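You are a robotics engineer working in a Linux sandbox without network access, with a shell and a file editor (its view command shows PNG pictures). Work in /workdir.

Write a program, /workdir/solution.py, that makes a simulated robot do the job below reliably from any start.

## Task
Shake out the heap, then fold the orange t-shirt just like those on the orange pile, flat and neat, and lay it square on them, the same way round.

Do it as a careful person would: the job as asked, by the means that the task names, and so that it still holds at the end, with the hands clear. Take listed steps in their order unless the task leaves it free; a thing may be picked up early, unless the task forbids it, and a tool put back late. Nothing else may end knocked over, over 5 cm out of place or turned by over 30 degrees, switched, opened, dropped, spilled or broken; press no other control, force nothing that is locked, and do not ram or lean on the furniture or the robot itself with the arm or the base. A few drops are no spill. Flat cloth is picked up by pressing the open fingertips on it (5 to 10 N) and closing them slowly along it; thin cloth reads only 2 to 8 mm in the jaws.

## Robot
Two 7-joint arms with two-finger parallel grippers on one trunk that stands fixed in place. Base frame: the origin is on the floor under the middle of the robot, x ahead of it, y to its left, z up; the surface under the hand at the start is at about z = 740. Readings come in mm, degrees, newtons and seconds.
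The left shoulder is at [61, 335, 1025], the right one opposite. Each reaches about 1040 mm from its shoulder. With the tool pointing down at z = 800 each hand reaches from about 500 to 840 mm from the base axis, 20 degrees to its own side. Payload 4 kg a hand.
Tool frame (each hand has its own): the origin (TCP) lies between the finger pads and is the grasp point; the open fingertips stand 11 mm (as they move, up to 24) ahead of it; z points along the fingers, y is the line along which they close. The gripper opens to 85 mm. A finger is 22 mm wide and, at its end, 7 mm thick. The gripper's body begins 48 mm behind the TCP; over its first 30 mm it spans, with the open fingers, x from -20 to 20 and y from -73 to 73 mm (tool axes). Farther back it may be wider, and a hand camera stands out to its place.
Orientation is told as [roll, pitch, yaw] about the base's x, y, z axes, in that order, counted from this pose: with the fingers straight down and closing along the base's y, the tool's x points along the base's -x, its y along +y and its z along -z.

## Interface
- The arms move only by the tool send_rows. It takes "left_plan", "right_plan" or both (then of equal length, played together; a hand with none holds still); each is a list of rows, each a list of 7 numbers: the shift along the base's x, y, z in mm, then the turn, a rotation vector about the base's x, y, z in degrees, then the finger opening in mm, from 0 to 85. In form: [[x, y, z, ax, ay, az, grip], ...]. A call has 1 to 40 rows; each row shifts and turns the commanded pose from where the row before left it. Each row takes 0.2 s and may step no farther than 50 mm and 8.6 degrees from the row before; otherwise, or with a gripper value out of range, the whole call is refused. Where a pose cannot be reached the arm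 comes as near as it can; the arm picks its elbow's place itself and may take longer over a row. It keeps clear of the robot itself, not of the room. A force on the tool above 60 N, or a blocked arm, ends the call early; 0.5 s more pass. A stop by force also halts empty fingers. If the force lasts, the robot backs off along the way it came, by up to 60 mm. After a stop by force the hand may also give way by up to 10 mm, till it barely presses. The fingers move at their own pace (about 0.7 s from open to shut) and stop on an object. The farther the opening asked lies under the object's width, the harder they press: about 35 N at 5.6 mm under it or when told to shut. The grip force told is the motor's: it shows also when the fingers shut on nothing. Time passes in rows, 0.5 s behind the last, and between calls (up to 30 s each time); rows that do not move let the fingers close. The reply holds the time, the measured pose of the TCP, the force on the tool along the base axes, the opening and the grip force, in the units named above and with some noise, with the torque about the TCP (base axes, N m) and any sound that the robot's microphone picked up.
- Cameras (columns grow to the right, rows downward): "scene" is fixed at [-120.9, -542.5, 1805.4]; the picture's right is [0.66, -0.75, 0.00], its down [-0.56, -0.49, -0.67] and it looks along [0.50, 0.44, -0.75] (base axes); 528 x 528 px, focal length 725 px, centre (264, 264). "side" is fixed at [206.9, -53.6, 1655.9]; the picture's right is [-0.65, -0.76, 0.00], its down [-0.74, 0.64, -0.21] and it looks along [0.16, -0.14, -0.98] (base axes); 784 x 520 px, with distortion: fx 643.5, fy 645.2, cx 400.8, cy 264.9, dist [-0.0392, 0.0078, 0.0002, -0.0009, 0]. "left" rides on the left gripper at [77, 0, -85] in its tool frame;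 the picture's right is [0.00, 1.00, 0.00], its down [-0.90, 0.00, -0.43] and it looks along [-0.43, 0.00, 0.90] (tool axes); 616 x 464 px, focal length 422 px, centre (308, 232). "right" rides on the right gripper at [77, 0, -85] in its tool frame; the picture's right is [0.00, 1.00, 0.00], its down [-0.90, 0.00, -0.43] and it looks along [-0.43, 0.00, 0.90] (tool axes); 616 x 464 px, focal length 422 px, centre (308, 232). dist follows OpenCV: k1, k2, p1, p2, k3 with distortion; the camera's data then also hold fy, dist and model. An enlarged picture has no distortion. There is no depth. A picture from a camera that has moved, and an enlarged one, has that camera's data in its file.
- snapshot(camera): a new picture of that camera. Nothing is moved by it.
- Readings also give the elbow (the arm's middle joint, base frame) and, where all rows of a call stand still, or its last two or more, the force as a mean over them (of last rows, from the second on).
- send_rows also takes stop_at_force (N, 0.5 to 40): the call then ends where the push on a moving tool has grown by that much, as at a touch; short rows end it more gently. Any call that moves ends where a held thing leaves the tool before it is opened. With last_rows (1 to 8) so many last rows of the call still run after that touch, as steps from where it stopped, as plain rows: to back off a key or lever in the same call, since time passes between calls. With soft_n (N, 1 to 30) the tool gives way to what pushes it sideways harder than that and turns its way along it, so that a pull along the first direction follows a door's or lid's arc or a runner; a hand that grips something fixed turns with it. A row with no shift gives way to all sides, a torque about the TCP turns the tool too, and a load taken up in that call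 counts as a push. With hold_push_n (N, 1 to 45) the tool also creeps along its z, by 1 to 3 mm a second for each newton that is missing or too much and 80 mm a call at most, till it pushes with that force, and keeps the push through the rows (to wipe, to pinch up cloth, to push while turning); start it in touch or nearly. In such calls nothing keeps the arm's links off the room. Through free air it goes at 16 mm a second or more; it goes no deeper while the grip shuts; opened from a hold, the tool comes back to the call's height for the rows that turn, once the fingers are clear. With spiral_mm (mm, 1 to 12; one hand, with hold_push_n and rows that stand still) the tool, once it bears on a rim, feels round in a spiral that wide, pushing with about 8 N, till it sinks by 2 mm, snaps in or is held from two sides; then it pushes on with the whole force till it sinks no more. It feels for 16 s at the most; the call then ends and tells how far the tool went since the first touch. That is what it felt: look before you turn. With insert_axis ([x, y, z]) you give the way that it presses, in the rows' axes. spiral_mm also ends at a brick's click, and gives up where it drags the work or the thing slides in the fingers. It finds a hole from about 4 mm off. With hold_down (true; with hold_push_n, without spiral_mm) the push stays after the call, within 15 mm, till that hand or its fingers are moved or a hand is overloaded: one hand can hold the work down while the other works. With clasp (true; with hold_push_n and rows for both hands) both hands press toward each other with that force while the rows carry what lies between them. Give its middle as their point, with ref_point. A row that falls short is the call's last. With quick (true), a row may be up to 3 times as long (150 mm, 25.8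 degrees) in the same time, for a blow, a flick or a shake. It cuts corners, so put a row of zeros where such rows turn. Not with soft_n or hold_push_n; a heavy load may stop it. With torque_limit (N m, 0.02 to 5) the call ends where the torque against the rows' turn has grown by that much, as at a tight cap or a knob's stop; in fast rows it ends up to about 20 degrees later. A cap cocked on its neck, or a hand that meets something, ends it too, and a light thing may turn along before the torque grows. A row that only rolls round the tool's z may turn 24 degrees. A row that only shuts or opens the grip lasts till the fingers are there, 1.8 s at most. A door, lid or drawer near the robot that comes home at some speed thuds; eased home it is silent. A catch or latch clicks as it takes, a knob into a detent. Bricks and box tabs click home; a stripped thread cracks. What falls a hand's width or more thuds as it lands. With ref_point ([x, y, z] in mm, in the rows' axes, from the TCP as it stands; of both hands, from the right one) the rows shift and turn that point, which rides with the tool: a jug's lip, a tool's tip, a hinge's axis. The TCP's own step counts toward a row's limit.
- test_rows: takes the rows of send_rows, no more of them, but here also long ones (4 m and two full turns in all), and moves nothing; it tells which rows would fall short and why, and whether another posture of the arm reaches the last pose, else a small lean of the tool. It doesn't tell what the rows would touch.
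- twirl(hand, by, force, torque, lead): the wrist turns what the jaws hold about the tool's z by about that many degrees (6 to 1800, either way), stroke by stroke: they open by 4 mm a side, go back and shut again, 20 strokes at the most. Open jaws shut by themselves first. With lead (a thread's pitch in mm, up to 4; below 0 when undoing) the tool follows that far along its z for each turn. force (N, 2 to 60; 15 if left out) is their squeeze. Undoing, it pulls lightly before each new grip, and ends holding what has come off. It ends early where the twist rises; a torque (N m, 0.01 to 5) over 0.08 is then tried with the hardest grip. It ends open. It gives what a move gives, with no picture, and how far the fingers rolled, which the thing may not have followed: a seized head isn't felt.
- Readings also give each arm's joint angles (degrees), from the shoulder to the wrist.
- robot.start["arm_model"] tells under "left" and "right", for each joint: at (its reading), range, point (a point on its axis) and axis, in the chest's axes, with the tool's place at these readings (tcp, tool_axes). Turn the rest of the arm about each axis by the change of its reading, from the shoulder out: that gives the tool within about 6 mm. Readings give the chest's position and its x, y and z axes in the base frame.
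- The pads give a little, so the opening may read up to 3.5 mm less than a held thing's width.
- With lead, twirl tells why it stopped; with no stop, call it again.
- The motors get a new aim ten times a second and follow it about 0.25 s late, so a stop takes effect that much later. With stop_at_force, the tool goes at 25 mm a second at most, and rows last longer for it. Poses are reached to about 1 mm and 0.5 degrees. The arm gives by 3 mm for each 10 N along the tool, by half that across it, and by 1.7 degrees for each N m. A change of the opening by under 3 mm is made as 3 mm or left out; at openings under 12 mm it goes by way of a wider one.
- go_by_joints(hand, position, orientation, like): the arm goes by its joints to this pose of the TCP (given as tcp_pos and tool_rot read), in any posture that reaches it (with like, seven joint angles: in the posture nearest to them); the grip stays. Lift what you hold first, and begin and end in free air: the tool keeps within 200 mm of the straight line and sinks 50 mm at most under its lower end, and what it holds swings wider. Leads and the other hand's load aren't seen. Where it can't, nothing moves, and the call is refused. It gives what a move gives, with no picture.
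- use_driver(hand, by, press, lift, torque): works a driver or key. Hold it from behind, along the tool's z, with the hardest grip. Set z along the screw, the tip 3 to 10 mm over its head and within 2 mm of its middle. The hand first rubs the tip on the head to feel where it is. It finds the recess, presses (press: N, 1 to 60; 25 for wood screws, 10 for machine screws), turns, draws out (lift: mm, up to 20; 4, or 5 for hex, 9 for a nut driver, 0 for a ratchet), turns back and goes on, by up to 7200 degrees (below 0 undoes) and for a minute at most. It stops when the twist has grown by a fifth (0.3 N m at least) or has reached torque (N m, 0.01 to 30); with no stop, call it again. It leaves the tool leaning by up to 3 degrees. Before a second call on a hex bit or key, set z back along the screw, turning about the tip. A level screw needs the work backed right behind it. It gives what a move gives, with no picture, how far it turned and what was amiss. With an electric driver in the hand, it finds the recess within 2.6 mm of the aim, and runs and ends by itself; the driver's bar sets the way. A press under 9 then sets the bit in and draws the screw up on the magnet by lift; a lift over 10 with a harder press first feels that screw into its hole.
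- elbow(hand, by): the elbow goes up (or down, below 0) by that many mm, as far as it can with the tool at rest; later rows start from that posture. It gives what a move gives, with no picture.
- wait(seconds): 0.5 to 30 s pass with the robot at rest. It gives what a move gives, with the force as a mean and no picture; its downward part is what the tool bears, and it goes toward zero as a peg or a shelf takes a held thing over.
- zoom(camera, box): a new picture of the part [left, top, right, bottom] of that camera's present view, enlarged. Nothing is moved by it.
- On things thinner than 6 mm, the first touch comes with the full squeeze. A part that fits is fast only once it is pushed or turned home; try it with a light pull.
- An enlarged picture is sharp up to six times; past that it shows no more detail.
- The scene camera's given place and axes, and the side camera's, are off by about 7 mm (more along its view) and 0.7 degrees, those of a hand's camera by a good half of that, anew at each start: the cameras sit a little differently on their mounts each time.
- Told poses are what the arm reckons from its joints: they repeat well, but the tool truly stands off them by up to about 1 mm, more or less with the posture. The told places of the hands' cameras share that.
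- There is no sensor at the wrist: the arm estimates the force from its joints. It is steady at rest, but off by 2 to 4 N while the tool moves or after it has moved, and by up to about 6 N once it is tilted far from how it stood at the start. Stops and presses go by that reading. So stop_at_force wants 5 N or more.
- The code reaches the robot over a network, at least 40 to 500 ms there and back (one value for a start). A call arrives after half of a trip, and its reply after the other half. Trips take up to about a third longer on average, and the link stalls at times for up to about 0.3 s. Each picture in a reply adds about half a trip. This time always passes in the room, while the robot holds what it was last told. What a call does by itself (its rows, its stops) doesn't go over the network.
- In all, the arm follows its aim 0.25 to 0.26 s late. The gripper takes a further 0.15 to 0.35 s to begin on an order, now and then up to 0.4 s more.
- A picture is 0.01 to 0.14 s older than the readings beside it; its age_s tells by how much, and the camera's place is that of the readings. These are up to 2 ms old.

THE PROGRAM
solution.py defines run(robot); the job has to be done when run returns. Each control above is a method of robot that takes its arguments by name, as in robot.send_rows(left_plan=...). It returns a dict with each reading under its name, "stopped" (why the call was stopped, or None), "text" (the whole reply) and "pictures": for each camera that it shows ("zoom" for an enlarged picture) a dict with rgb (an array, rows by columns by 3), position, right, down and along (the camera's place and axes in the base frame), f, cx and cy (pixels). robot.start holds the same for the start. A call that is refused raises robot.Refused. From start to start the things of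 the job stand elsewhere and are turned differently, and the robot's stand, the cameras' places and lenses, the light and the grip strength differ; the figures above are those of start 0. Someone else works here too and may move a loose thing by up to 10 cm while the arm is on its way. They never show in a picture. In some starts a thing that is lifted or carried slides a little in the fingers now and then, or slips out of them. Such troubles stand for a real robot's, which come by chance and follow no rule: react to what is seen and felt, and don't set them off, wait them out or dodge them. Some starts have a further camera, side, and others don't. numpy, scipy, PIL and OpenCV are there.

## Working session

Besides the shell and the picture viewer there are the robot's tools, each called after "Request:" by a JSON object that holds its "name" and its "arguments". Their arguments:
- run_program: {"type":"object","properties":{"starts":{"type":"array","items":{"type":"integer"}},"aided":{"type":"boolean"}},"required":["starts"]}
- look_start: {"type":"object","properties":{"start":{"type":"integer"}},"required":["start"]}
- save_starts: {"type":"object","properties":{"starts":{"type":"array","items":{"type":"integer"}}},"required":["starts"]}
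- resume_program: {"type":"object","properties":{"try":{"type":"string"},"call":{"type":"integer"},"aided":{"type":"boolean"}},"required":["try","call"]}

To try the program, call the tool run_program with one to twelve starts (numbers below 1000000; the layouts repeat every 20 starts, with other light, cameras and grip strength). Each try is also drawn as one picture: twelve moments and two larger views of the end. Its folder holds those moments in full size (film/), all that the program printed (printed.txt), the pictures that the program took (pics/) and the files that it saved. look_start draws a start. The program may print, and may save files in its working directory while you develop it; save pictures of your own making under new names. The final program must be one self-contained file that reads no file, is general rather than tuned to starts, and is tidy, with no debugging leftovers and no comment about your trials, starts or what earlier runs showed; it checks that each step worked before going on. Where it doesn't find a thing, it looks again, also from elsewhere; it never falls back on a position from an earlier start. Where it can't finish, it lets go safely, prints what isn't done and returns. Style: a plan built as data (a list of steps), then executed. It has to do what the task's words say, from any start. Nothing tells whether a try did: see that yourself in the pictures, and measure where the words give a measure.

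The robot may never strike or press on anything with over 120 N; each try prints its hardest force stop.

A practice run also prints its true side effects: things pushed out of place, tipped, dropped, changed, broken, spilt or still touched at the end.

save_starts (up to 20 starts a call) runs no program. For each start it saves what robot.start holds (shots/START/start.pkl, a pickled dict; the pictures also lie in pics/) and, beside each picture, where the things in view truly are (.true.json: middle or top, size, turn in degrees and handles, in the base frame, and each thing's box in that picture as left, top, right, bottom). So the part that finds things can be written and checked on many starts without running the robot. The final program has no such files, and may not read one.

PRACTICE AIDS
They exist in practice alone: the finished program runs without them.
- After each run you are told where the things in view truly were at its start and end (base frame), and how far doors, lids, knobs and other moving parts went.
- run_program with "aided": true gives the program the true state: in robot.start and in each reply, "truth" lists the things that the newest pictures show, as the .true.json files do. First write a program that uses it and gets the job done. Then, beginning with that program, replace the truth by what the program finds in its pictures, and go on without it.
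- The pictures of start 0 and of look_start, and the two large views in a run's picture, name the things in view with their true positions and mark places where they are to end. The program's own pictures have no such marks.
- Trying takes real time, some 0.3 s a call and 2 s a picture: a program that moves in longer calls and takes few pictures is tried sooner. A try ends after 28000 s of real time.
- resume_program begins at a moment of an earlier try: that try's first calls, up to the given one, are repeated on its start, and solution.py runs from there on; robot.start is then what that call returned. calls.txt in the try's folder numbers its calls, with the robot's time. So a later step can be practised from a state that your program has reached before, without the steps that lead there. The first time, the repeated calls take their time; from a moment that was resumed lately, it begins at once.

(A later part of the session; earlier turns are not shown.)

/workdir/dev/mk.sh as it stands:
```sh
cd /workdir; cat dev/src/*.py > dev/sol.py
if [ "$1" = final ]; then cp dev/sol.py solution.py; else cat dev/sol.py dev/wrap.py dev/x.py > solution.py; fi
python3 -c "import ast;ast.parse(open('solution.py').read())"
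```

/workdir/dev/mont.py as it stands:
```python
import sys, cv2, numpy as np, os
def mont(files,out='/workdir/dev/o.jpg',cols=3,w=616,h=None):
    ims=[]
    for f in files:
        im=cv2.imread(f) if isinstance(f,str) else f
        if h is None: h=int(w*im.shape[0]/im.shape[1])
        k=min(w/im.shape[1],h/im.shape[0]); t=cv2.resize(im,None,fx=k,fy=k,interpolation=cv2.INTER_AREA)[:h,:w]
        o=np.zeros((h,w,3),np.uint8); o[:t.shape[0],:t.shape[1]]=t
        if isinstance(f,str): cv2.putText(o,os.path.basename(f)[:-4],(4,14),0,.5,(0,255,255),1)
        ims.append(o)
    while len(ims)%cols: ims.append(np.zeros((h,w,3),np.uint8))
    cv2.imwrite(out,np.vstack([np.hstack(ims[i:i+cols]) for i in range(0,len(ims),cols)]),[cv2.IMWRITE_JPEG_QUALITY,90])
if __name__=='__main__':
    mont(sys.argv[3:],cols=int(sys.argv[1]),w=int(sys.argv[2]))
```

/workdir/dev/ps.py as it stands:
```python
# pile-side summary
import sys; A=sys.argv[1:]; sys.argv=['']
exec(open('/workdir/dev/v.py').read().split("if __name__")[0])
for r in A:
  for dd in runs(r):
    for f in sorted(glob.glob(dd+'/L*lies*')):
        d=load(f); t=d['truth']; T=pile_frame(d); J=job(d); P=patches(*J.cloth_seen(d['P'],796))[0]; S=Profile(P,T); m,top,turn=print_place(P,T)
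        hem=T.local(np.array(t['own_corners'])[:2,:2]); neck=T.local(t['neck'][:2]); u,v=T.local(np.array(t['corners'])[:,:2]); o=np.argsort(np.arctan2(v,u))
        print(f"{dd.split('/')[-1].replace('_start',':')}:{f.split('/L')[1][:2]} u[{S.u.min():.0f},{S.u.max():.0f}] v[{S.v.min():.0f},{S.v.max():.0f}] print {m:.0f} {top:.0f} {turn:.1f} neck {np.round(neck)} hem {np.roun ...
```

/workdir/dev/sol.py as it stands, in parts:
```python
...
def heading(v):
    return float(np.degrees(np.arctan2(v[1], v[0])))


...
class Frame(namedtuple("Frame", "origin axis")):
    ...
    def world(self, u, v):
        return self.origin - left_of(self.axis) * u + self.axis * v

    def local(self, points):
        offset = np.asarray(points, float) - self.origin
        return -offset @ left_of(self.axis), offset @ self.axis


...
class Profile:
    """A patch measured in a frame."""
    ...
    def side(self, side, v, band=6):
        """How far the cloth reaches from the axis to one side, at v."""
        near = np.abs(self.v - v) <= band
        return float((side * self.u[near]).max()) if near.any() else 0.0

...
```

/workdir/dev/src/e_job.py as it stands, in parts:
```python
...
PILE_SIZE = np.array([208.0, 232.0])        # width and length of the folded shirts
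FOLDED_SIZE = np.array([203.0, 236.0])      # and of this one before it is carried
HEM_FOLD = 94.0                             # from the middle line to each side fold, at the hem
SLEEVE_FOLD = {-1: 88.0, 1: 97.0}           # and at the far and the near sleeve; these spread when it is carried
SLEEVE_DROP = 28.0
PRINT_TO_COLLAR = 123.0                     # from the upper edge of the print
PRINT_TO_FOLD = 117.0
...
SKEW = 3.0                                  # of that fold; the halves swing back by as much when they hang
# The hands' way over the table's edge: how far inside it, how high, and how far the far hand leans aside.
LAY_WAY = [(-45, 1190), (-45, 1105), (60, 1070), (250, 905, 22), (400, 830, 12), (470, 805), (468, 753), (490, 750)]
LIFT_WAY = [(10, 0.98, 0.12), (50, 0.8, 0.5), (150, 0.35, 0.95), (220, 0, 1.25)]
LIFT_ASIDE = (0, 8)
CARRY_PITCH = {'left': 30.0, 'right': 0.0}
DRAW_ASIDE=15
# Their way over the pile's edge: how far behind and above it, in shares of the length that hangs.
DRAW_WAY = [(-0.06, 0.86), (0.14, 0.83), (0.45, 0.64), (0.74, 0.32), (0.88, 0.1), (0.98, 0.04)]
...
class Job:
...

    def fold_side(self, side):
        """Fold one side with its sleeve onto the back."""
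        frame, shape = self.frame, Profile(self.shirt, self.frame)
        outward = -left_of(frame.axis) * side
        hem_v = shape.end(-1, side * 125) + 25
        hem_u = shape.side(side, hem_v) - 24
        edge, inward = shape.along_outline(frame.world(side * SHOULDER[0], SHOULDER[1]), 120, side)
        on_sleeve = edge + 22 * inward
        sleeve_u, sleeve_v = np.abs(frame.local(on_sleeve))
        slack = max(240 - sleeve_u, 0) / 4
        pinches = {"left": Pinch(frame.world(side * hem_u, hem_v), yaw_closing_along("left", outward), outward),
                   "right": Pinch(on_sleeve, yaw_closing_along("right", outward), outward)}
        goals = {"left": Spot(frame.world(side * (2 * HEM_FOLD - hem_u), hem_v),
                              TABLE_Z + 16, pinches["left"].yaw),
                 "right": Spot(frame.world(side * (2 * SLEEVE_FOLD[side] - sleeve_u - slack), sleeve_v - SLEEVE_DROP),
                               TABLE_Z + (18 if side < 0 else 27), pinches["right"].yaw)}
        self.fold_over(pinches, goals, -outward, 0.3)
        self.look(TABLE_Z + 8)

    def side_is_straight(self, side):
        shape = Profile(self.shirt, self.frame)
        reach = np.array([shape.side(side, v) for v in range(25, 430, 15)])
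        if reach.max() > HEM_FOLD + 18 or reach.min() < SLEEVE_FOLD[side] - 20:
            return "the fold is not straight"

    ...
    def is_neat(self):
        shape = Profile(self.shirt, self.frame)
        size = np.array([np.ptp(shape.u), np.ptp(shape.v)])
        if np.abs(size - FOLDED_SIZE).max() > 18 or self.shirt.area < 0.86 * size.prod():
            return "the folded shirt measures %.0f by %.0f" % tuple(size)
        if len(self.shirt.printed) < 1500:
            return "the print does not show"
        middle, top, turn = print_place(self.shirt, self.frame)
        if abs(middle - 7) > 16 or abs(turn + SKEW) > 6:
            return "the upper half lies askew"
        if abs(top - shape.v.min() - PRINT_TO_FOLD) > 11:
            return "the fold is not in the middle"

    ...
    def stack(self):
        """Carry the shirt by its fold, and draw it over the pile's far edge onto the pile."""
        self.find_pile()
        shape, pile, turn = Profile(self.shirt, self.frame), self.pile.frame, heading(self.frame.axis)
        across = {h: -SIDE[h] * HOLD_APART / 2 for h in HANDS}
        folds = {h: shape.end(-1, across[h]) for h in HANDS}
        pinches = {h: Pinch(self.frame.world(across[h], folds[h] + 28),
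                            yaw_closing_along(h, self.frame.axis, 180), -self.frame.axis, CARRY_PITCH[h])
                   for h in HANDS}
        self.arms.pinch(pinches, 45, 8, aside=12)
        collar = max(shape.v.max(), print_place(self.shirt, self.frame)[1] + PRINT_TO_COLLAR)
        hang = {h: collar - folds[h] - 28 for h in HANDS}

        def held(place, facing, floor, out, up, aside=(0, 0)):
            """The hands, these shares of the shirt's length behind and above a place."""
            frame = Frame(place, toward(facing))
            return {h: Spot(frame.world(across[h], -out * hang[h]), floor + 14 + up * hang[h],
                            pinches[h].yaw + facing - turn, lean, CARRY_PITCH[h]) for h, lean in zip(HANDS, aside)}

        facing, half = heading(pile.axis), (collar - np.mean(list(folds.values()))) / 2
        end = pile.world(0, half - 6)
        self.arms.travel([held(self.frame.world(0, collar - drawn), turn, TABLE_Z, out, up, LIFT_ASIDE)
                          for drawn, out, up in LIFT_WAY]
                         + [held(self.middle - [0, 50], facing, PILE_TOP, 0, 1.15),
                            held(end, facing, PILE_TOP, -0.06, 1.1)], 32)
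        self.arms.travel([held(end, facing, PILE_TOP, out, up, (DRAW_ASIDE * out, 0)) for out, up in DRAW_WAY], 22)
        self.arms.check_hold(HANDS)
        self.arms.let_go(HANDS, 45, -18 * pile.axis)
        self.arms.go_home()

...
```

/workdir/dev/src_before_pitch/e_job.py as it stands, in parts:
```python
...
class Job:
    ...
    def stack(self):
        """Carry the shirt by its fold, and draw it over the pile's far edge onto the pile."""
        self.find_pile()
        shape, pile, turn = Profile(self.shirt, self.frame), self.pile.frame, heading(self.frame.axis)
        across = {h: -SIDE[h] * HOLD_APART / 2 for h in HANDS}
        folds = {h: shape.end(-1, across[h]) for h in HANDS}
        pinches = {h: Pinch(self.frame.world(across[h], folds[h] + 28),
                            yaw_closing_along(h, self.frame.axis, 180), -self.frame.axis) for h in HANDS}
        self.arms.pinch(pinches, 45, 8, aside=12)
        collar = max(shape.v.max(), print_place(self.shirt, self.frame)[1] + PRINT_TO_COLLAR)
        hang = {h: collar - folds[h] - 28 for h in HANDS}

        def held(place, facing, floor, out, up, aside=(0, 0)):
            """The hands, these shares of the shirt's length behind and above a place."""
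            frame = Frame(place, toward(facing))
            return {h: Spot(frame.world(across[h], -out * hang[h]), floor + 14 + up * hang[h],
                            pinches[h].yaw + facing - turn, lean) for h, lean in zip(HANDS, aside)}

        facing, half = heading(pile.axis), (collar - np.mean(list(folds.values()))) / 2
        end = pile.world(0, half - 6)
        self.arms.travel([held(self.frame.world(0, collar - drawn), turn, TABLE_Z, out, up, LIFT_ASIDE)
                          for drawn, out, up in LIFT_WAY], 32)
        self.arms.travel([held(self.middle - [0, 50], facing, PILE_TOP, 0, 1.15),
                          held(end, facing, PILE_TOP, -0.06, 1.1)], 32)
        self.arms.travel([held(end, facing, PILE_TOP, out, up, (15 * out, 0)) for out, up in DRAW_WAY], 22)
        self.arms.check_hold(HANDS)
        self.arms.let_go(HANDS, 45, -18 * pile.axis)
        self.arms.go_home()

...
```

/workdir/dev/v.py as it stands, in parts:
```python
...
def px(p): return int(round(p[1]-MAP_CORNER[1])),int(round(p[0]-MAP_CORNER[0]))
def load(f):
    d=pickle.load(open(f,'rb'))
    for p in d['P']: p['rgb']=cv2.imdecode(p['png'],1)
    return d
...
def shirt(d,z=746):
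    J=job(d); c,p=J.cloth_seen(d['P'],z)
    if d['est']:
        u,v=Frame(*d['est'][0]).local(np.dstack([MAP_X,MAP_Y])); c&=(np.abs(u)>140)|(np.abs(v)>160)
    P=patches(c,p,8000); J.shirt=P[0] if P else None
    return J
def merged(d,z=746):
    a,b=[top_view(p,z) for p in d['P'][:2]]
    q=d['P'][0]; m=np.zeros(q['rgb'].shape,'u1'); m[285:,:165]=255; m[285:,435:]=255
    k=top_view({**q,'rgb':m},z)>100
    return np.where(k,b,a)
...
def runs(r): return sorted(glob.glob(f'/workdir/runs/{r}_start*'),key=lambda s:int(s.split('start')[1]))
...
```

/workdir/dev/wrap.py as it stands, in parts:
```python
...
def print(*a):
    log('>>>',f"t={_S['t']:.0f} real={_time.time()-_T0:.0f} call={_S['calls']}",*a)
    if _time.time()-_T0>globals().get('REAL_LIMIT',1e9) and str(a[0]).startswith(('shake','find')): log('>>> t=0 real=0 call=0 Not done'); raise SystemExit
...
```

View /workdir/dev/o.jpg

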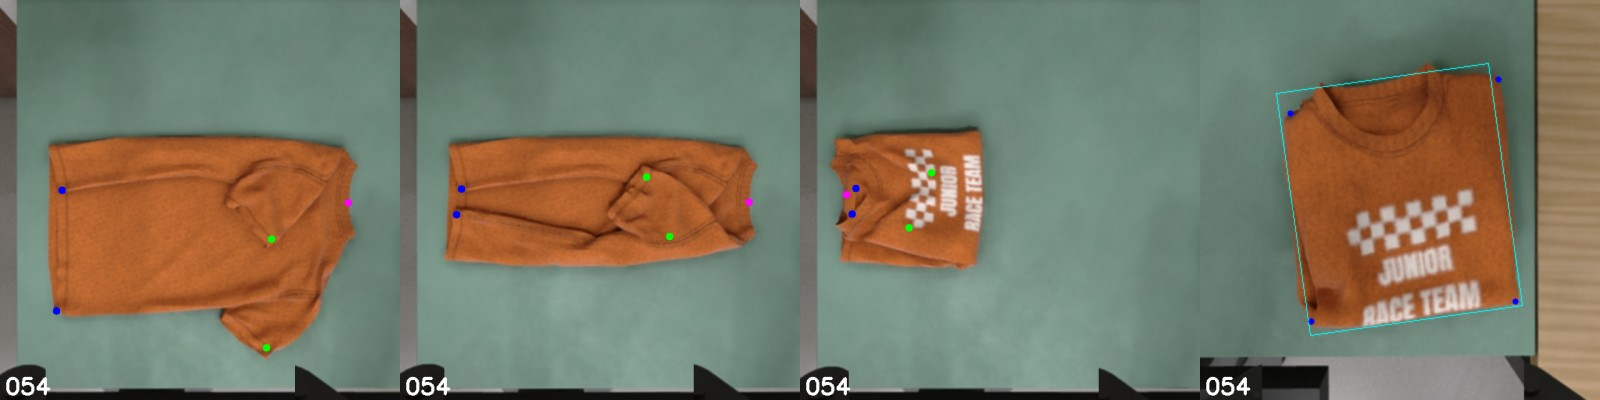

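```bash
cd /workdir && python3 - <<'E'
p='dev/src/e_job.py'; s=open(p).read()
s=s.replace("FOLDED_SIZE = np.array([203.0, 236.0])","FOLDED_SIZE = np.array([208.0, 238.0])")
s=s.replace("""SLEEVE_FOLD = {-1: 88.0, 1: 97.0}           # and at the far and the near sleeve; these spread when it is carried
SLEEVE_DROP = 28.0
""","""SLEEVE_FOLD = {-1: 88.0, 1: 97.0}           # and at the far and the near sleeve
SLEEVE_DROP = 28.0                          # the sleeves are laid toward the hem, the way they will hang
""")
s=s.replace("""LIFT_WAY = [(10, 0.98, 0.12), (50, 0.8, 0.5), (150, 0.35, 0.95), (220, 0, 1.25)]
LIFT_ASIDE = (0, 8)
CARRY_PITCH = {'left': 30.0, 'right': 0.0}
DRAW_ASIDE=15
""","""# Their way up with the folded shirt: how far its collar is drawn along, and how far behind and above that they are.
LIFT_WAY = [(10, 0.98, 0.12), (50, 0.8, 0.5), (150, 0.35, 0.95), (220, 0, 1.25)]
""")
s=s.replace("""# The hands' way over the table's edge""","""CARRY_PITCH = {"left": 30.0, "right": 0.0}  # the left hand takes the fold leaning as it must to reach the pile
# The hands' way over the table's edge""")
s=s.replace("up, LIFT_ASIDE)","up, (0, 8))").replace("(DRAW_ASIDE * out, 0)","(15 * out, 0)")
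s=s.replace("reach.min() < SLEEVE_FOLD[side] - 20","reach.min() < HEM_FOLD - 23")
s=s.replace("self.shirt.area < 0.86 * size.prod()","self.shirt.area < 0.85 * size.prod()")
open(p,'w').write(s)
E
echo REAL_LIMIT=4200 > dev/x.py; bash dev/mk.sh; cat dev/sum.sh
```

```text
for d in $(ls -d /workdir/runs/$1_start* | sort -t t -k3 -V); do echo -n "${d##*start}: "; grep '>>>\|VARIANT\|Error' $d/log.txt | sed 's/>>> t=[0-9]* real=[0-9]* call=//; s/shake out: the shoulders do not lie free yet/s/; s/: done/+/; s/Not done.*/ND/' | cut -c1-110 | tr '\n' ';' ; echo; done
```

Request:
{"name": "run_program", "arguments": {"starts": [112,113,114,115,116,117,118,119,120,121,122,123], "aided": true}}

```text
start 112: the program ran to its end; ended at 1211 s after 450 calls; force stops 0; side effects: none; picture: runs/055_start112/film.png
truly, at the start (base frame, mm): orange t-shirt middle [418.0, -38.0, 775.0], its own corners (two of the hem, then the upper outer ends) [[499.0, -43.0, 742.0], [423.0, -61.0, 741.0], [401.0, 60.0, 741.0], [479.0, -111.0, 743.0]], the middle of its top edge [327.0, 15.0, 741.0], 17% lying open; folded orange t-shirt middle [383.0, -469.0, 771.0], turned -85.0 degrees; folded orange t-shirt middle [395.0, -461.0, 750.0], turned -88.0 degrees
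truly, at the end (base frame, mm): orange t-shirt middle [559.0, 36.0, 748.0], its own corners (two of the hem, then the upper outer ends) [[500.0, -213.0, 745.0], [738.0, -175.0, 742.0], [664.0, 153.0, 773.0], [288.0, 87.0, 746.0]], the middle of its top edge [536.0, 213.0, 742.0], 78% lying open; folded orange t-shirt middle [383.0, -469.0, 771.0], turned -85.0 degrees; folded orange t-shirt middle [395.0, -461.0, 750.0], turned -88.0 degrees; yellow plug middle [439.0, -849.0, 745.0], turned -90.0 degrees
t 1210.4

start 113: the program ran to its end; ended at 1127 s after 427 calls; force stops 0; side effects: none; picture: runs/055_start113/film.png
truly, at the start (base frame, mm): orange t-shirt middle [418.0, -38.0, 775.0], its own corners (two of the hem, then the upper outer ends) [[499.0, -43.0, 742.0], [423.0, -61.0, 741.0], [401.0, 60.0, 741.0], [479.0, -111.0, 743.0]], the middle of its top edge [327.0, 15.0, 741.0], 17% lying open; folded orange t-shirt middle [442.0, -455.0, 771.0], turned -87.0 degrees; folded orange t-shirt middle [453.0, -449.0, 750.0], turned -89.0 degrees
truly, at the end (base frame, mm): orange t-shirt middle [596.0, -20.0, 747.0], its own corners (two of the hem, then the upper outer ends) [[480.0, 38.0, 746.0], [723.0, 237.0, 753.0], [380.0, 96.0, 741.0], [709.0, -293.0, 761.0]], the middle of its top edge [482.0, -169.0, 742.0], 62% lying open; folded orange t-shirt middle [442.0, -455.0, 771.0], turned -87.0 degrees; folded orange t-shirt middle [453.0, -449.0, 750.0], turned -89.0 degrees; yellow plug middle [439.0, -849.0, 745.0], turned -90.0 degrees
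t 1126.9

start 114: the program ran to its end; ended at 770 s after 309 calls; force stops 0; side effects: none; picture: runs/055_start114/film.png
truly, at the start (base frame, mm): orange t-shirt middle [417.0, -116.0, 777.0], its own corners (two of the hem, then the upper outer ends) [[405.0, -48.0, 742.0], [435.0, -92.0, 742.0], [427.0, -227.0, 741.0], [354.0, -102.0, 745.0]], the middle of its top edge [410.0, -150.0, 797.0], 16% lying open; folded orange t-shirt middle [425.0, -556.0, 771.0], turned -90.0 degrees; folded orange t-shirt middle [433.0, -553.0, 750.0], turned -92.0 degrees
truly, at the end (base frame, mm): orange t-shirt middle [422.0, -554.0, 793.0], its own corners (two of the hem, then the upper outer ends) [[531.0, -501.0, 791.0], [558.0, -615.0, 795.0], [448.0, -527.0, 800.0], [390.0, -532.0, 788.0]], the middle of its top edge [542.0, -566.0, 794.0], 29% lying open; folded orange t-shirt middle [425.0, -556.0, 771.0], turned -90.0 degrees; folded orange t-shirt middle [433.0, -553.0, 750.0], turned -92.0 degrees
truly, parts that move: door lever turns from 0 (shut) to 40 (open) degrees: -0 at the start, -0 to -0 on the way, -0 at the end
t 769.7

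start 115: the program ran to its end; ended at 1276 s after 480 calls; force stops 0; side effects: none; picture: runs/055_start115/film.png
truly, at the start (base frame, mm): orange t-shirt middle [417.0, -116.0, 777.0], its own corners (two of the hem, then the upper outer ends) [[405.0, -48.0, 742.0], [435.0, -92.0, 742.0], [427.0, -227.0, 741.0], [354.0, -102.0, 745.0]], the middle of its top edge [410.0, -150.0, 797.0], 16% lying open; folded orange t-shirt middle [490.0, -550.0, 771.0], turned -88.0 degrees; folded orange t-shirt middle [499.0, -545.0, 750.0], turned -90.0 degrees
truly, at the end (base frame, mm): orange t-shirt middle [635.0, -139.0, 746.0], its own corners (two of the hem, then the upper outer ends) [[709.0, 172.0, 747.0], [530.0, -60.0, 742.0], [706.0, -316.0, 748.0], [422.0, -72.0, 742.0]], the middle of its top edge [568.0, -309.0, 742.0], 57% lying open; folded orange t-shirt middle [490.0, -550.0, 771.0], turned -88.0 degrees; folded orange t-shirt middle [499.0, -545.0, 750.0], turned -90.0 degrees
t 1275.5

start 116: the program ran to its end; ended at 1333 s after 530 calls; force stops 0; side effects: none; picture: runs/055_start116/film.png
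truly, at the start (base frame, mm): orange t-shirt middle [417.0, -16.0, 777.0], its own corners (two of the hem, then the upper outer ends) [[405.0, 52.0, 742.0], [435.0, 8.0, 742.0], [427.0, -127.0, 741.0], [354.0, -2.0, 745.0]], the middle of its top edge [410.0, -50.0, 797.0], 16% lying open; folded orange t-shirt middle [519.0, -448.0, 771.0], turned -76.0 degrees
truly, at the end (base frame, mm): orange t-shirt middle [575.0, -74.0, 760.0], its own corners (two of the hem, then the upper outer ends) [[468.0, 58.0, 756.0], [394.0, -22.0, 747.0], [536.0, -77.0, 747.0], [567.0, -32.0, 750.0]], the middle of its top edge [665.0, -51.0, 741.0], 38% lying open; folded orange t-shirt middle [519.0, -448.0, 771.0], turned -76.0 degrees; folded orange t-shirt middle [530.0, -435.0, 750.0], turned -78.0 degrees; yellow plug middle [439.0, -849.0, 745.0], turned -90.0 degrees
t 1332.7

start 117: the program ran to its end; ended at 940 s after 349 calls; force stops 0; side effects: none; picture: runs/055_start117/film.png
truly, at the start (base frame, mm): orange t-shirt middle [437.0, -40.0, 777.0], its own corners (two of the hem, then the upper outer ends) [[449.0, -108.0, 742.0], [419.0, -63.0, 742.0], [427.0, 71.0, 741.0], [500.0, -54.0, 745.0]], the middle of its top edge [444.0, -6.0, 797.0], 17% lying open; folded orange t-shirt middle [399.0, -465.0, 771.0], turned -91.0 degrees; folded orange t-shirt middle [408.0, -462.0, 750.0], turned -93.0 degrees
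truly, at the end (base frame, mm): orange t-shirt middle [382.0, -467.0, 793.0], its own corners (two of the hem, then the upper outer ends) [[489.0, -422.0, 791.0], [486.0, -510.0, 792.0], [418.0, -430.0, 803.0], [373.0, -459.0, 786.0]], the middle of its top edge [517.0, -482.0, 783.0], 29% lying open; folded orange t-shirt middle [399.0, -465.0, 771.0], turned -91.0 degrees; folded orange t-shirt middle [408.0, -462.0, 750.0], turned -93.0 degrees; yellow plug middle [439.0, -849.0, 745.0], turned -90.0 degrees
t 939.7

start 118: the program ran to its end; ended at 1179 s after 482 calls; force stops 0; side effects: none; picture: runs/055_start118/film.png
truly, at the start (base frame, mm): orange t-shirt middle [418.0, -138.0, 775.0], its own corners (two of the hem, then the upper outer ends) [[499.0, -142.0, 742.0], [423.0, -161.0, 741.0], [401.0, -40.0, 741.0], [479.0, -211.0, 743.0]], the middle of its top edge [327.0, -85.0, 741.0], 17% lying open; folded orange t-shirt middle [367.0, -576.0, 771.0], turned -88.0 degrees; folded orange t-shirt middle [376.0, -571.0, 750.0], turned -91.0 degrees
truly, at the end (base frame, mm): orange t-shirt middle [683.0, -139.0, 759.0], its own corners (two of the hem, then the upper outer ends) [[718.0, 27.0, 741.0], [598.0, -116.0, 742.0], [640.0, -139.0, 743.0], [703.0, -171.0, 752.0]], the middle of its top edge [617.0, -126.0, 741.0], 22% lying open; folded orange t-shirt middle [367.0, -576.0, 771.0], turned -88.0 degrees; folded orange t-shirt middle [376.0, -571.0, 750.0], turned -91.0 degrees
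truly, parts that move: door lever turns from 0 (shut) to 40 (open) degrees: -0 at the start, -0 to -0 on the way, -0 at the end
t 1179.1

start 119: the program ran to its end; ended at 1233 s after 475 calls; force stops 0; side effects: none; picture: runs/055_start119/film.png
truly, at the start (base frame, mm): orange t-shirt middle [417.0, -16.0, 777.0], its own corners (two of the hem, then the upper outer ends) [[405.0, 52.0, 742.0], [435.0, 7.0, 742.0], [427.0, -127.0, 741.0], [354.0, -2.0, 745.0]], the middle of its top edge [410.0, -50.0, 797.0], 16% lying open; folded orange t-shirt middle [491.0, -449.0, 771.0], turned -98.0 degrees; folded orange t-shirt middle [500.0, -453.0, 750.0], turned -100.0 degrees
truly, at the end (base frame, mm): orange t-shirt middle [479.0, -449.0, 792.0], its own corners (two of the hem, then the upper outer ends) [[595.0, -427.0, 795.0], [598.0, -501.0, 783.0], [540.0, -429.0, 798.0], [463.0, -469.0, 786.0]], the middle of its top edge [597.0, -458.0, 794.0], 29% lying open; folded orange t-shirt middle [491.0, -449.0, 771.0], turned -98.0 degrees; folded orange t-shirt middle [500.0, -453.0, 750.0], turned -100.0 degrees; yellow plug middle [439.0, -849.0, 745.0], turned -90.0 degrees
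t 1232.9

start 120: the program ran to its end; ended at 1187 s after 469 calls; force stops 0; side effects: none; picture: runs/055_start120/film.png
truly, at the start (base frame, mm): orange t-shirt middle [418.0, -88.0, 775.0], its own corners (two of the hem, then the upper outer ends) [[499.0, -92.0, 742.0], [423.0, -111.0, 741.0], [401.0, 10.0, 741.0], [479.0, -161.0, 743.0]], the middle of its top edge [327.0, -35.0, 741.0], 17% lying open; folded orange t-shirt middle [473.0, -492.0, 771.0], turned -75.0 degrees; folded orange t-shirt middle [483.0, -479.0, 750.0], turned -77.0 degrees
truly, at the end (base frame, mm): orange t-shirt middle [581.0, 30.0, 759.0], its own corners (two of the hem, then the upper outer ends) [[521.0, -43.0, 742.0], [614.0, -44.0, 742.0], [535.0, 56.0, 764.0], [420.0, -77.0, 750.0]], the middle of its top edge [607.0, 9.0, 744.0], 26% lying open; folded orange t-shirt middle [473.0, -492.0, 771.0], turned -75.0 degrees; folded orange t-shirt middle [483.0, -479.0, 750.0], turned -77.0 degrees
truly, parts that move: door lever turns from 0 (shut) to 40 (open) degrees: -0 at the start, -0 to -0 on the way, -0 at the end
t 1187.0

start 121: the program ran to its end; ended at 1266 s after 503 calls; force stops 0; side effects: none; picture: runs/055_start121/film.png
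truly, at the start (base frame, mm): orange t-shirt middle [417.0, -16.0, 777.0], its own corners (two of the hem, then the upper outer ends) [[405.0, 52.0, 742.0], [435.0, 7.0, 742.0], [427.0, -127.0, 741.0], [354.0, -2.0, 745.0]], the middle of its top edge [410.0, -50.0, 797.0], 16% lying open; folded orange t-shirt middle [404.0, -440.0, 771.0], turned -77.0 degrees; folded orange t-shirt middle [415.0, -427.0, 750.0], turned -80.0 degrees
truly, at the end (base frame, mm): orange t-shirt middle [621.0, -33.0, 745.0], its own corners (two of the hem, then the upper outer ends) [[709.0, 263.0, 748.0], [501.0, 46.0, 742.0], [664.0, -294.0, 742.0], [403.0, 55.0, 742.0]], the middle of its top edge [538.0, -197.0, 742.0], 60% lying open; folded orange t-shirt middle [404.0, -440.0, 771.0], turned -77.0 degrees; folded orange t-shirt middle [415.0, -427.0, 750.0], turned -80.0 degrees; yellow plug middle [439.0, -849.0, 745.0], turned -90.0 degrees
truly, parts that move: door lever turns from 0 (shut) to 40 (open) degrees: -0 at the start, -0 to -0 on the way, -0 at the end
t 1266.0

start 122: the program ran to its end; ended at 1179 s after 459 calls; force stops 0; side effects: none; picture: runs/055_start122/film.png
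truly, at the start (base frame, mm): orange t-shirt middle [436.0, -118.0, 775.0], its own corners (two of the hem, then the upper outer ends) [[355.0, -113.0, 742.0], [431.0, -95.0, 741.0], [453.0, -216.0, 741.0], [375.0, -45.0, 743.0]], the middle of its top edge [527.0, -171.0, 741.0], 17% lying open; folded orange t-shirt middle [376.0, -553.0, 771.0], turned -82.0 degrees; folded orange t-shirt middle [388.0, -542.0, 750.0], turned -85.0 degrees
truly, at the end (base frame, mm): orange t-shirt middle [564.0, -105.0, 746.0], its own corners (two of the hem, then the upper outer ends) [[756.0, -315.0, 751.0], [510.0, -335.0, 755.0], [289.0, -52.0, 747.0], [750.0, 93.0, 741.0]], the middle of its top edge [527.0, 96.0, 742.0], 86% lying open; folded orange t-shirt middle [376.0, -553.0, 771.0], turned -82.0 degrees; folded orange t-shirt middle [388.0, -542.0, 750.0], turned -85.0 degrees
truly, parts that move: door lever turns from 0 (shut) to 40 (open) degrees: -0 at the start, -0 to -0 on the way, -0 at the end
t 1178.8

start 123: the program ran to its end; ended at 1105 s after 438 calls; force stops 0; side effects: none; picture: runs/055_start123/film.png
truly, at the start (base frame, mm): orange t-shirt middle [417.0, -116.0, 777.0], its own corners (two of the hem, then the upper outer ends) [[405.0, -48.0, 742.0], [435.0, -92.0, 742.0], [427.0, -227.0, 741.0], [354.0, -102.0, 745.0]], the middle of its top edge [410.0, -150.0, 797.0], 16% lying open; folded orange t-shirt middle [425.0, -543.0, 771.0], turned -69.0 degrees; folded orange t-shirt middle [433.0, -531.0, 750.0], turned -72.0 degrees
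truly, at the end (base frame, mm): orange t-shirt middle [613.0, -123.0, 745.0], its own corners (two of the hem, then the upper outer ends) [[711.0, 155.0, 747.0], [508.0, -67.0, 756.0], [712.0, -412.0, 754.0], [409.0, -7.0, 754.0]], the middle of its top edge [497.0, -271.0, 742.0], 64% lying open; folded orange t-shirt middle [425.0, -543.0, 771.0], turned -69.0 degrees; folded orange t-shirt middle [433.0, -531.0, 750.0], turned -72.0 degrees
truly, parts that move: door lever turns from 0 (shut) to 40 (open) degrees: -0 at the start, -0 to -0 on the way, -0 at the end
t 1105.3
```

```bash
cd /workdir; bash dev/sum.sh 055
```

```text
112: 47 survey+;53 find the shirt+;68 s;91 s;117 shake out+;133 lay flat+;146 fold far side+;159 fold near side+;173 fold in half+;194 stack: it sticks out;226 find the shirt+;251 s;277 s;301 s;326 s;354 s;378 s;404 s;428 s;450 s;0 ND;
113: 42 survey+;48 find the shirt+;64 s;89 s;112 s;135 s;156 s;176 s;201 shake out+;216 lay flat: it does not lie spread;239 s;264 s;287 shake out+;303 lay flat+;316 fold far side+;329 fold near side+;342 fold in half: the fold is not in the middle;358 s;379 s;401 s;427 shake out+;0 ND;
114: 47 survey+;53 find the shirt+;69 s;94 s;122 shake out+;137 lay flat: it does not lie spread;162 s;187 s;213 shake out+;228 lay flat+;242 fold far side+;255 fold near side+;269 fold in half+;290 stack+;309 pat flat+;
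115: 47 survey+;53 find the shirt+;69 s;94 s;119 s;145 shake out+;160 lay flat+;174 fold far side+;187 fold near side+;200 fold in half: the upper half lies askew;216 s;231 s;257 s;283 s;308 shake out+;323 lay flat+;337 fold far side: the fold is not straight;361 s;384 shake out+;401 lay flat+;414 fold far side: the fold is not straight;438 shake out+;454 lay flat: it does not lie spread;480 s;0 ND;
116: 47 survey+;53 find the shirt+;68 s;92 s;116 s;144 shake out+;159 lay flat: the hem or the collar is turned under;185 shake out+;200 lay flat: it does not lie spread;227 shake out+;243 lay flat+;256 fold far side+;269 fold near side+;283 fold in half+;303 stack+;322 pat flat: it is creased;354 find the shirt+;377 s;403 shake out+;419 lay flat+;432 fold far side+;445 fold near side+;459 fold in half+;479 stack+;498 pat flat: it sticks out;530 find the shirt+;0 ND;
117: 47 survey+;53 find the shirt+;69 s;95 s;119 shake out+;135 lay flat: the hem or the collar is turned under;159 s;181 s;204 shake out+;220 lay flat: the hem or the collar is turned under;245 shake out+;261 lay flat+;274 fold far side+;287 fold near side+;310 fold in half+;330 stack+;349 pat flat+;
118: 47 survey+;53 find the shirt+;68 s;95 s;120 s;148 shake out+;164 lay flat: the hem or the collar is turned under;192 shake out+;208 lay flat+;221 fold far side+;235 fold near side+;248 fold in half+;268 stack+;287 pat flat: it does not lie square on the pile;319 find the shirt+;342 s;373 shake out+;388 lay flat+;402 fold far side+;415 fold near side+;438 fold in half: the folded shirt measures 227 by 240;461 s;482 s;0 ND;
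119: 47 survey+;53 find the shirt+;68 s;93 s;116 s;141 s;168 s;194 shake out+;209 lay flat: it does not lie spread;234 s;256 s;287 s;310 s;333 s;356 s;381 shake out+;397 lay flat+;410 fold far side+;423 fold near side+;436 fold in half+;456 stack+;475 pat flat+;
120: 42 survey+;48 find the shirt+;64 s;92 s;120 shake out+;136 lay flat+;149 fold far side+;163 fold near side+;176 fold in half+;196 stack+;215 pat flat: it does not lie square on the pile;247 find the shirt+;269 s;295 s;319 s;350 shake out+;365 lay flat: the hem or the collar is turned under;393 shake out+;409 lay flat+;422 fold far side+;436 fold near side+;454 fold in half: the fold is not in the middle;469 s;0 ND;
121: 47 survey+;53 find the shirt+;68 s;95 s;122 shake out+;137 lay flat: the hem or the collar is turned under;162 s;187 shake out+;202 lay flat: the hem or the collar is turned under;228 shake out+;244 lay flat+;258 fold far side: the fold is not straight;283 s;308 s;332 shake out+;349 lay flat+;362 fold far side: the fold is not straight;387 s;411 s;436 s;460 shake out+;476 lay flat: it does not lie spread;502 s;0 ND;
122: 47 survey+;53 find the shirt+;69 s;93 s;117 s;143 s;168 s;192 shake out+;208 lay flat+;221 fold far side+;235 fold near side+;248 fold in half+;268 stack+;287 pat flat: it does not lie square on the pile;319 find the shirt+;343 s;367 s;392 s;416 s;436 s;459 shake out+;0 ND;
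123: 42 survey+;48 find the shirt+;64 s;84 shake out: stopped in row 1 (right hand): the held thing left the tool;90 find the shirt+;115 s;155 s;181 s;209 s;233 s;258 s;284 shake out+;299 lay flat: it does not lie spread;326 shake out+;341 lay flat+;355 fold far side+;368 fold near side+;380 fold in half: the shirt slipped out of the fingers;386 find the shirt+;414 s;438 shake out+;0 ND;
```

```bash
cd /workdir && python3 dev/hs.py 055; python3 dev/ps.py 055; cat dev/e.py; python3 dev/e.py 5 055
```

```text
055:112 rot  -4.5 slide [ -4. -21.] size 220x237 fill 0.89 skew -4.8 print  22 -8.1 fold-print 111 neck 29->[46. 65.] hem [-23.  29.] [ 84. 102.] top 789
055:113 rot   1.0 slide [-2. -7.] size 208x220 fill 0.90 skew -3.3 print   3 -4.6 fold-print 142 neck 3->[22. 38.] hem [-18.  14.] [85. 85.] top 815
055:114 rot   9.2 slide [  9. -19.] size 211x224 fill 0.93 skew -1.0 print   4 -4.8 fold-print 119 neck 6->[28. 65.] hem [-24.  15.] [102. 103.] top 792
055:115 rot   5.5 slide [  1. -20.] size 203x242 fill 0.87 skew  0.4 print  25  2.6 fold-print 120 neck 10->[ 30. 123.] hem [-18.  10.] [83. 99.] top 784
055:116 rot   2.3 slide [ -1. -12.] size 222x240 fill 0.87 skew -2.0 print  16 -2.5 fold-print 120 neck -7->[  7. 113.] hem [-37.  23.] [102.  93.] top 783
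055:116 rot  -2.3 slide [-3. -8.] size 202x243 fill 0.90 skew -1.6 print   8 -4.3 fold-print 118 neck 1->[  9. 122.] hem [-25.  17.] [92. 88.] top 788
055:117 rot  -0.8 slide [ 1. -2.] size 215x252 fill 0.90 skew -0.9 print  15 -6.0 fold-print 127 neck 3->[ 26. 125.] hem [-33.  25.] [80. 80.] top 787
055:118 rot   0.2 slide [ 1. -6.] size 222x242 fill 0.90 skew -1.1 print  22 -0.8 fold-print 119 neck 1->[ 17. 118.] hem [-34.  13.] [96. 93.] top 783
055:118 rot  -1.2 slide [5. 2.] size 227x240 fill 0.89 skew -1.5 print  20  1.4 fold-print 124 neck -8->[ 15. 123.] hem [-35.  27.] [91. 84.] top 801
055:119 rot   2.1 slide [  4. -11.] size 207x226 fill 0.92 skew -0.4 print   7  0.1 fold-print 119 neck 2->[15. 76.] hem [-29.  -8.] [94. 92.] top 789
055:120 rot  -2.9 slide [-1. -7.] size 214x238 fill 0.90 skew -0.7 print  18  1.6 fold-print 115 neck -2->[ 13. 120.] hem [-28.  20.] [95. 99.] top 783
055:120 rot   1.7 slide [  0. -10.] size 207x245 fill 0.86 skew -3.6 print   2 -3.2 fold-print 132 neck -14->[ 11. 113.] hem [-10.  13.] [100.  84.] top 783
055:122 rot   1.8 slide [ 2. -6.] size 225x235 fill 0.89 skew -0.8 print  18 -2.1 fold-print 119 neck 2->[23. 71.] hem [-36.  24.] [92. 98.] top 790
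055:112:18 u[-118,132] v[-119,129] print 24 -5 -9.3 neck [ 47. 121.] hem [-49.  60.] [100.  89.] corners u[-111.  103.  100. -113.] v[ -95. -113.  115.  101.] top 834
055:114:22 u[-110,114] v[-115,135] print 3 -5 -0.8 neck [ 11. 116.] hem [-54.  59.] [102. 133.] corners u[-103.  103.   88. -106.] v[-109. -105.  130.  112.] top 828
055:114:23 u[-113,113] v[-117,134] print 2 -5 -0.7 neck [ 10. 117.] hem [-55.  59.] [106. 133.] corners u[-104.  103.   89. -108.] v[-113. -106.  130.  112.] top 816
055:116:23 u[-109,119] v[-117,132] print 17 -2 -2.0 neck [ -1. 117.] hem [-58.  44.] [113. 106.] corners u[-107.  107.  109. -100.] v[-104. -111.  105.  120.] top 830
055:116:24 u[-112,118] v[-117,130] print 17 -2 -0.9 neck [  2. 113.] hem [-59.  45.] [116. 106.] corners u[-107.  108.  111. -100.] v[-104. -112.  104.  120.] top 819
055:116:36 u[-100,121] v[-116,130] print 12 -5 -2.7 neck [  3. 125.] hem [-69.  71.] [105. 109.] corners u[ -97.  101.  109. -102.] v[-109. -103.  106.  109.] top 834
055:116:37 u[-102,124] v[-120,128] print 10 -7 -2.7 neck [  6. 125.] hem [-69.  72.] [102. 108.] corners u[-100.   95.  114. -102.] v[-112. -111.  102.  108.] top 824
055:117:24 u[-107,112] v[-132,121] print 14 -12 1.0 neck [ 15. 116.] hem [-45.  45.] [89. 85.] corners u[ -91.  103.  104. -107.] v[-120. -119.   99.   95.] top 821
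055:117:25 u[-108,112] v[-132,121] print 12 -12 -0.2 neck [ 15. 118.] hem [-45.  43.] [89. 88.] corners u[ -92.  102.  105. -108.] v[-122. -119.   99.   95.] top 816
055:118:21 u[-119,121] v[-126,124] print 18 -8 2.4 neck [ -3. 109.] hem [-45.  49.] [92. 97.] corners u[-107.  105.  115.  -98.] v[-118. -118.  103.  103.] top 819
055:118:22 u[-118,121] v[-127,124] print 18 -8 1.9 neck [ -3. 111.] hem [-48.  49.] [94. 95.] corners u[-108.  107.  117. -100.] v[-119. -118.  103.  105.] top 813
055:119:29 u[-112,119] v[-129,130] print 7 -10 3.6 neck [ -6. 106.] hem [-36.  39.] [ 98. 113.] corners u[ -90.  106.  100. -101.] v[-121. -118.  116.  107.] top 817
055:119:30 u[-112,118] v[-129,128] print 5 -10 3.8 neck [ -6. 106.] hem [-36.  37.] [100. 113.] corners u[ -94.  106.  100. -100.] v[-124. -119.  116.  107.] top 811
055:120:17 u[-114,121] v[-116,130] print 21 -9 0.1 neck [  3. 115.] hem [-69.  51.] [113. 116.] corners u[-104.  102.  120. -111.] v[-104. -114.  101.  121.] top 825
055:120:18 u[-114,122] v[-118,128] print 21 -9 0.8 neck [  4. 114.] hem [-68.  49.] [111. 116.] corners u[ -95.  102.  122. -111.] v[-116. -116.  101.  121.] top 817
055:122:21 u[-114,125] v[-118,124] print 20 -7 -3.5 neck [ 22. 120.] hem [-41.  53.] [91. 85.] corners u[-109.  110.  126. -106.] v[-112. -115.   95.  101.] top 820
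055:122:22 u[-115,127] v[-119,127] print 21 -7 -2.8 neck [ 23. 124.] hem [-39.  53.] [94. 89.] corners u[-109.  110.  131. -106.] v[-112. -118.   96.  101.] top 813
# python3 dev/e.py RUN... : package, peeks, final
import sys; A=sys.argv[1:]; sys.argv=['']
exec(open('/workdir/dev/v.py').read().split("if __name__")[0])
def pack(f):
    dd=load(f); J=shirt(dd,755); o=np.ascontiguousarray(merged(dd,755).clip(0,255).astype('u1')[:,:,::-1])
    if dd['truth']:
        for p,c in zip(dd['truth']['own_corners']+[dd['truth']['neck']],[(255,0,0)]*2+[(0,255,0)]*2+[(255,0,255)]): cv2.circle(o,px(p),3,c,-1)
    o=np.pad(o,((200,200),(200,200),(0,0))); a,b=px(J.shirt.centre); o=np.ascontiguousarray(np.rot90(cv2.resize(o[b:b+400,a:a+400][::-1,::-1],(640,640)),-1))
    cv2.putText(o,f"{re.search(r'/(\d+)_start',f)[1]} {re.search(r'start(\d+)',f)[1]}:{re.search(r'/L(\d+)',f)[1]}",(8,630),0,1.2,(255,255,255),3); return o
T=[]; cols=int(A.pop(0)) if len(A[0])<3 else 4
for r in A:
    for d in runs(r):
        for f in sorted(glob.glob(d+'/L*')):
            if 'in_half' in f: T.append(pack(f))
            if 'lies_on' in f: T+=[cv2.resize(cv2.imread(g),(640,640)) for g in sorted(glob.glob(d+'/peek*.png'))]+[tile(f)]
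mont(T,cols=min(len(T),cols),w=min(640,1920//min(len(T),cols)))
```

View /workdir/dev/o.jpg

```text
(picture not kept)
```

```bash
cd /workdir && cat > dev/sp.py <<'E'
import sys; A=sys.argv[1:]; sys.argv=['']
exec(open('/workdir/dev/v.py').read().split("if __name__")[0])
T=[]; V=(25,70,130,190,235,280,325,370,415)
for r in A:
  for dd in runs(r):
    F_=sorted(glob.glob(dd+'/L*'))
    for k,f in enumerate(F_):
        if 'fold_side' not in f: continue
        d=load(f); J=shirt(d,748); S=Profile(J.shirt,J.frame); second='fold_side' in F_[k-1]
        last=not second and not(k+1<len(F_) and 'fold_side' in F_[k+1])
        if not(second or last): continue
        t=d['truth']; n=J.frame.local(t['neck'][:2])
        print(f"{dd.split('/')[-1].replace('_start',':')}:{f.split('/L')[1][:2]} far",[round(S.side(-1,v)) for v in V],'near',[round(S.side(1,v)) for v in V] if second else '','neck',np.round(n), 'head',round(heading(J.frame.axis)))
        for g in (F_[k-1-second],f):
            e=load(g); o=np.ascontiguousarray(merged(e,748).clip(0,255).astype('u1')[:,:,::-1]); Fr=J.frame
            for u in(-94,94): cv2.line(o,px(Fr.world(u,0)),px(Fr.world(u,470)),(255,255,0),1)
            o=np.pad(o,((300,300),(300,300),(0,0))); a,b=px(Fr.world(0,240)); o=np.ascontiguousarray(o[b:b+600,a:a+600][::-1,::-1])
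            cv2.putText(o,f"{re.search(r'start(\d+)',g)[1]}:{re.search(r'/L(\d+)',g)[1]}",(8,590),0,1.2,(255,255,255),3); T.append(o)
mont(T,cols=6,w=320)
E
python3 dev/sp.py 055
```

```text
055:112:15 far [94, 99, 102, 102, 104, 101, 97, 90, 79] near [98, 103, 105, 104, 105, 100, 95, 92, 88] neck [-29. 437.] head -96
055:113:22 far [98, 98, 102, 101, 99, 95, 90, 86, 78] near [90, 92, 95, 95, 96, 92, 88, 80, 72] neck [ -5. 462.] head -87
055:114:19 far [91, 94, 98, 99, 97, 94, 90, 85, 77] near [94, 95, 96, 105, 101, 99, 95, 90, 83] neck [ -2. 455.] head -88
055:115:16 far [94, 96, 98, 96, 94, 91, 86, 79, 73] near [88, 89, 93, 98, 101, 101, 97, 91, 86] neck [  0. 466.] head -92
055:115:24 far [96, 98, 98, 95, 90, 86, 80, 72, 69] near  neck [ -0. 462.] head -90
055:115:28 far [100, 103, 101, 96, 92, 90, 83, 77, 69] near  neck [  0. 456.] head -90
055:116:20 far [98, 101, 107, 108, 109, 108, 104, 97, 89] near [94, 94, 97, 97, 102, 100, 93, 90, 84] neck [  3. 466.] head -89
055:116:33 far [88, 94, 97, 98, 99, 98, 95, 90, 85] near [87, 88, 85, 98, 95, 97, 99, 94, 85] neck [  3. 468.] head -89
055:117:21 far [103, 106, 103, 102, 101, 101, 96, 91, 85] near [93, 94, 97, 96, 95, 94, 94, 96, 93] neck [  0. 471.] head -89
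055:118:18 far [87, 91, 97, 99, 99, 97, 95, 93, 87] near [103, 105, 109, 107, 106, 105, 100, 96, 92] neck [ -1. 470.] head -88
055:118:31 far [94, 100, 105, 108, 108, 108, 104, 102, 93] near [92, 93, 95, 97, 98, 96, 92, 86, 82] neck [ -0. 451.] head -91
055:119:26 far [87, 90, 94, 96, 97, 94, 91, 88, 83] near [93, 93, 99, 104, 106, 106, 103, 98, 87] neck [  5. 461.] head -87
055:120:14 far [89, 91, 95, 97, 97, 96, 94, 92, 88] near [96, 97, 97, 98, 100, 100, 99, 95, 89] neck [  3. 465.] head -89
055:120:31 far [87, 93, 97, 101, 103, 101, 96, 90, 85] near [93, 95, 97, 94, 92, 88, 80, 77, 76] neck [  4. 460.] head -88
055:121:19 far [92, 94, 94, 93, 89, 84, 78, 72, 69] near  neck [  1. 463.] head -87
055:121:24 far [97, 101, 100, 95, 92, 87, 80, 73, 69] near  neck [ -0. 461.] head -89
055:122:18 far [97, 102, 102, 103, 102, 101, 98, 92, 85] near [97, 99, 105, 104, 105, 104, 104, 99, 84] neck [  3. 472.] head -92
055:123:22 far [90, 95, 97, 99, 100, 99, 95, 91, 85] near [86, 89, 86, 88, 90, 91, 89, 85, 83] neck [  5. 461.] head -90
```

View /workdir/dev/o.jpg

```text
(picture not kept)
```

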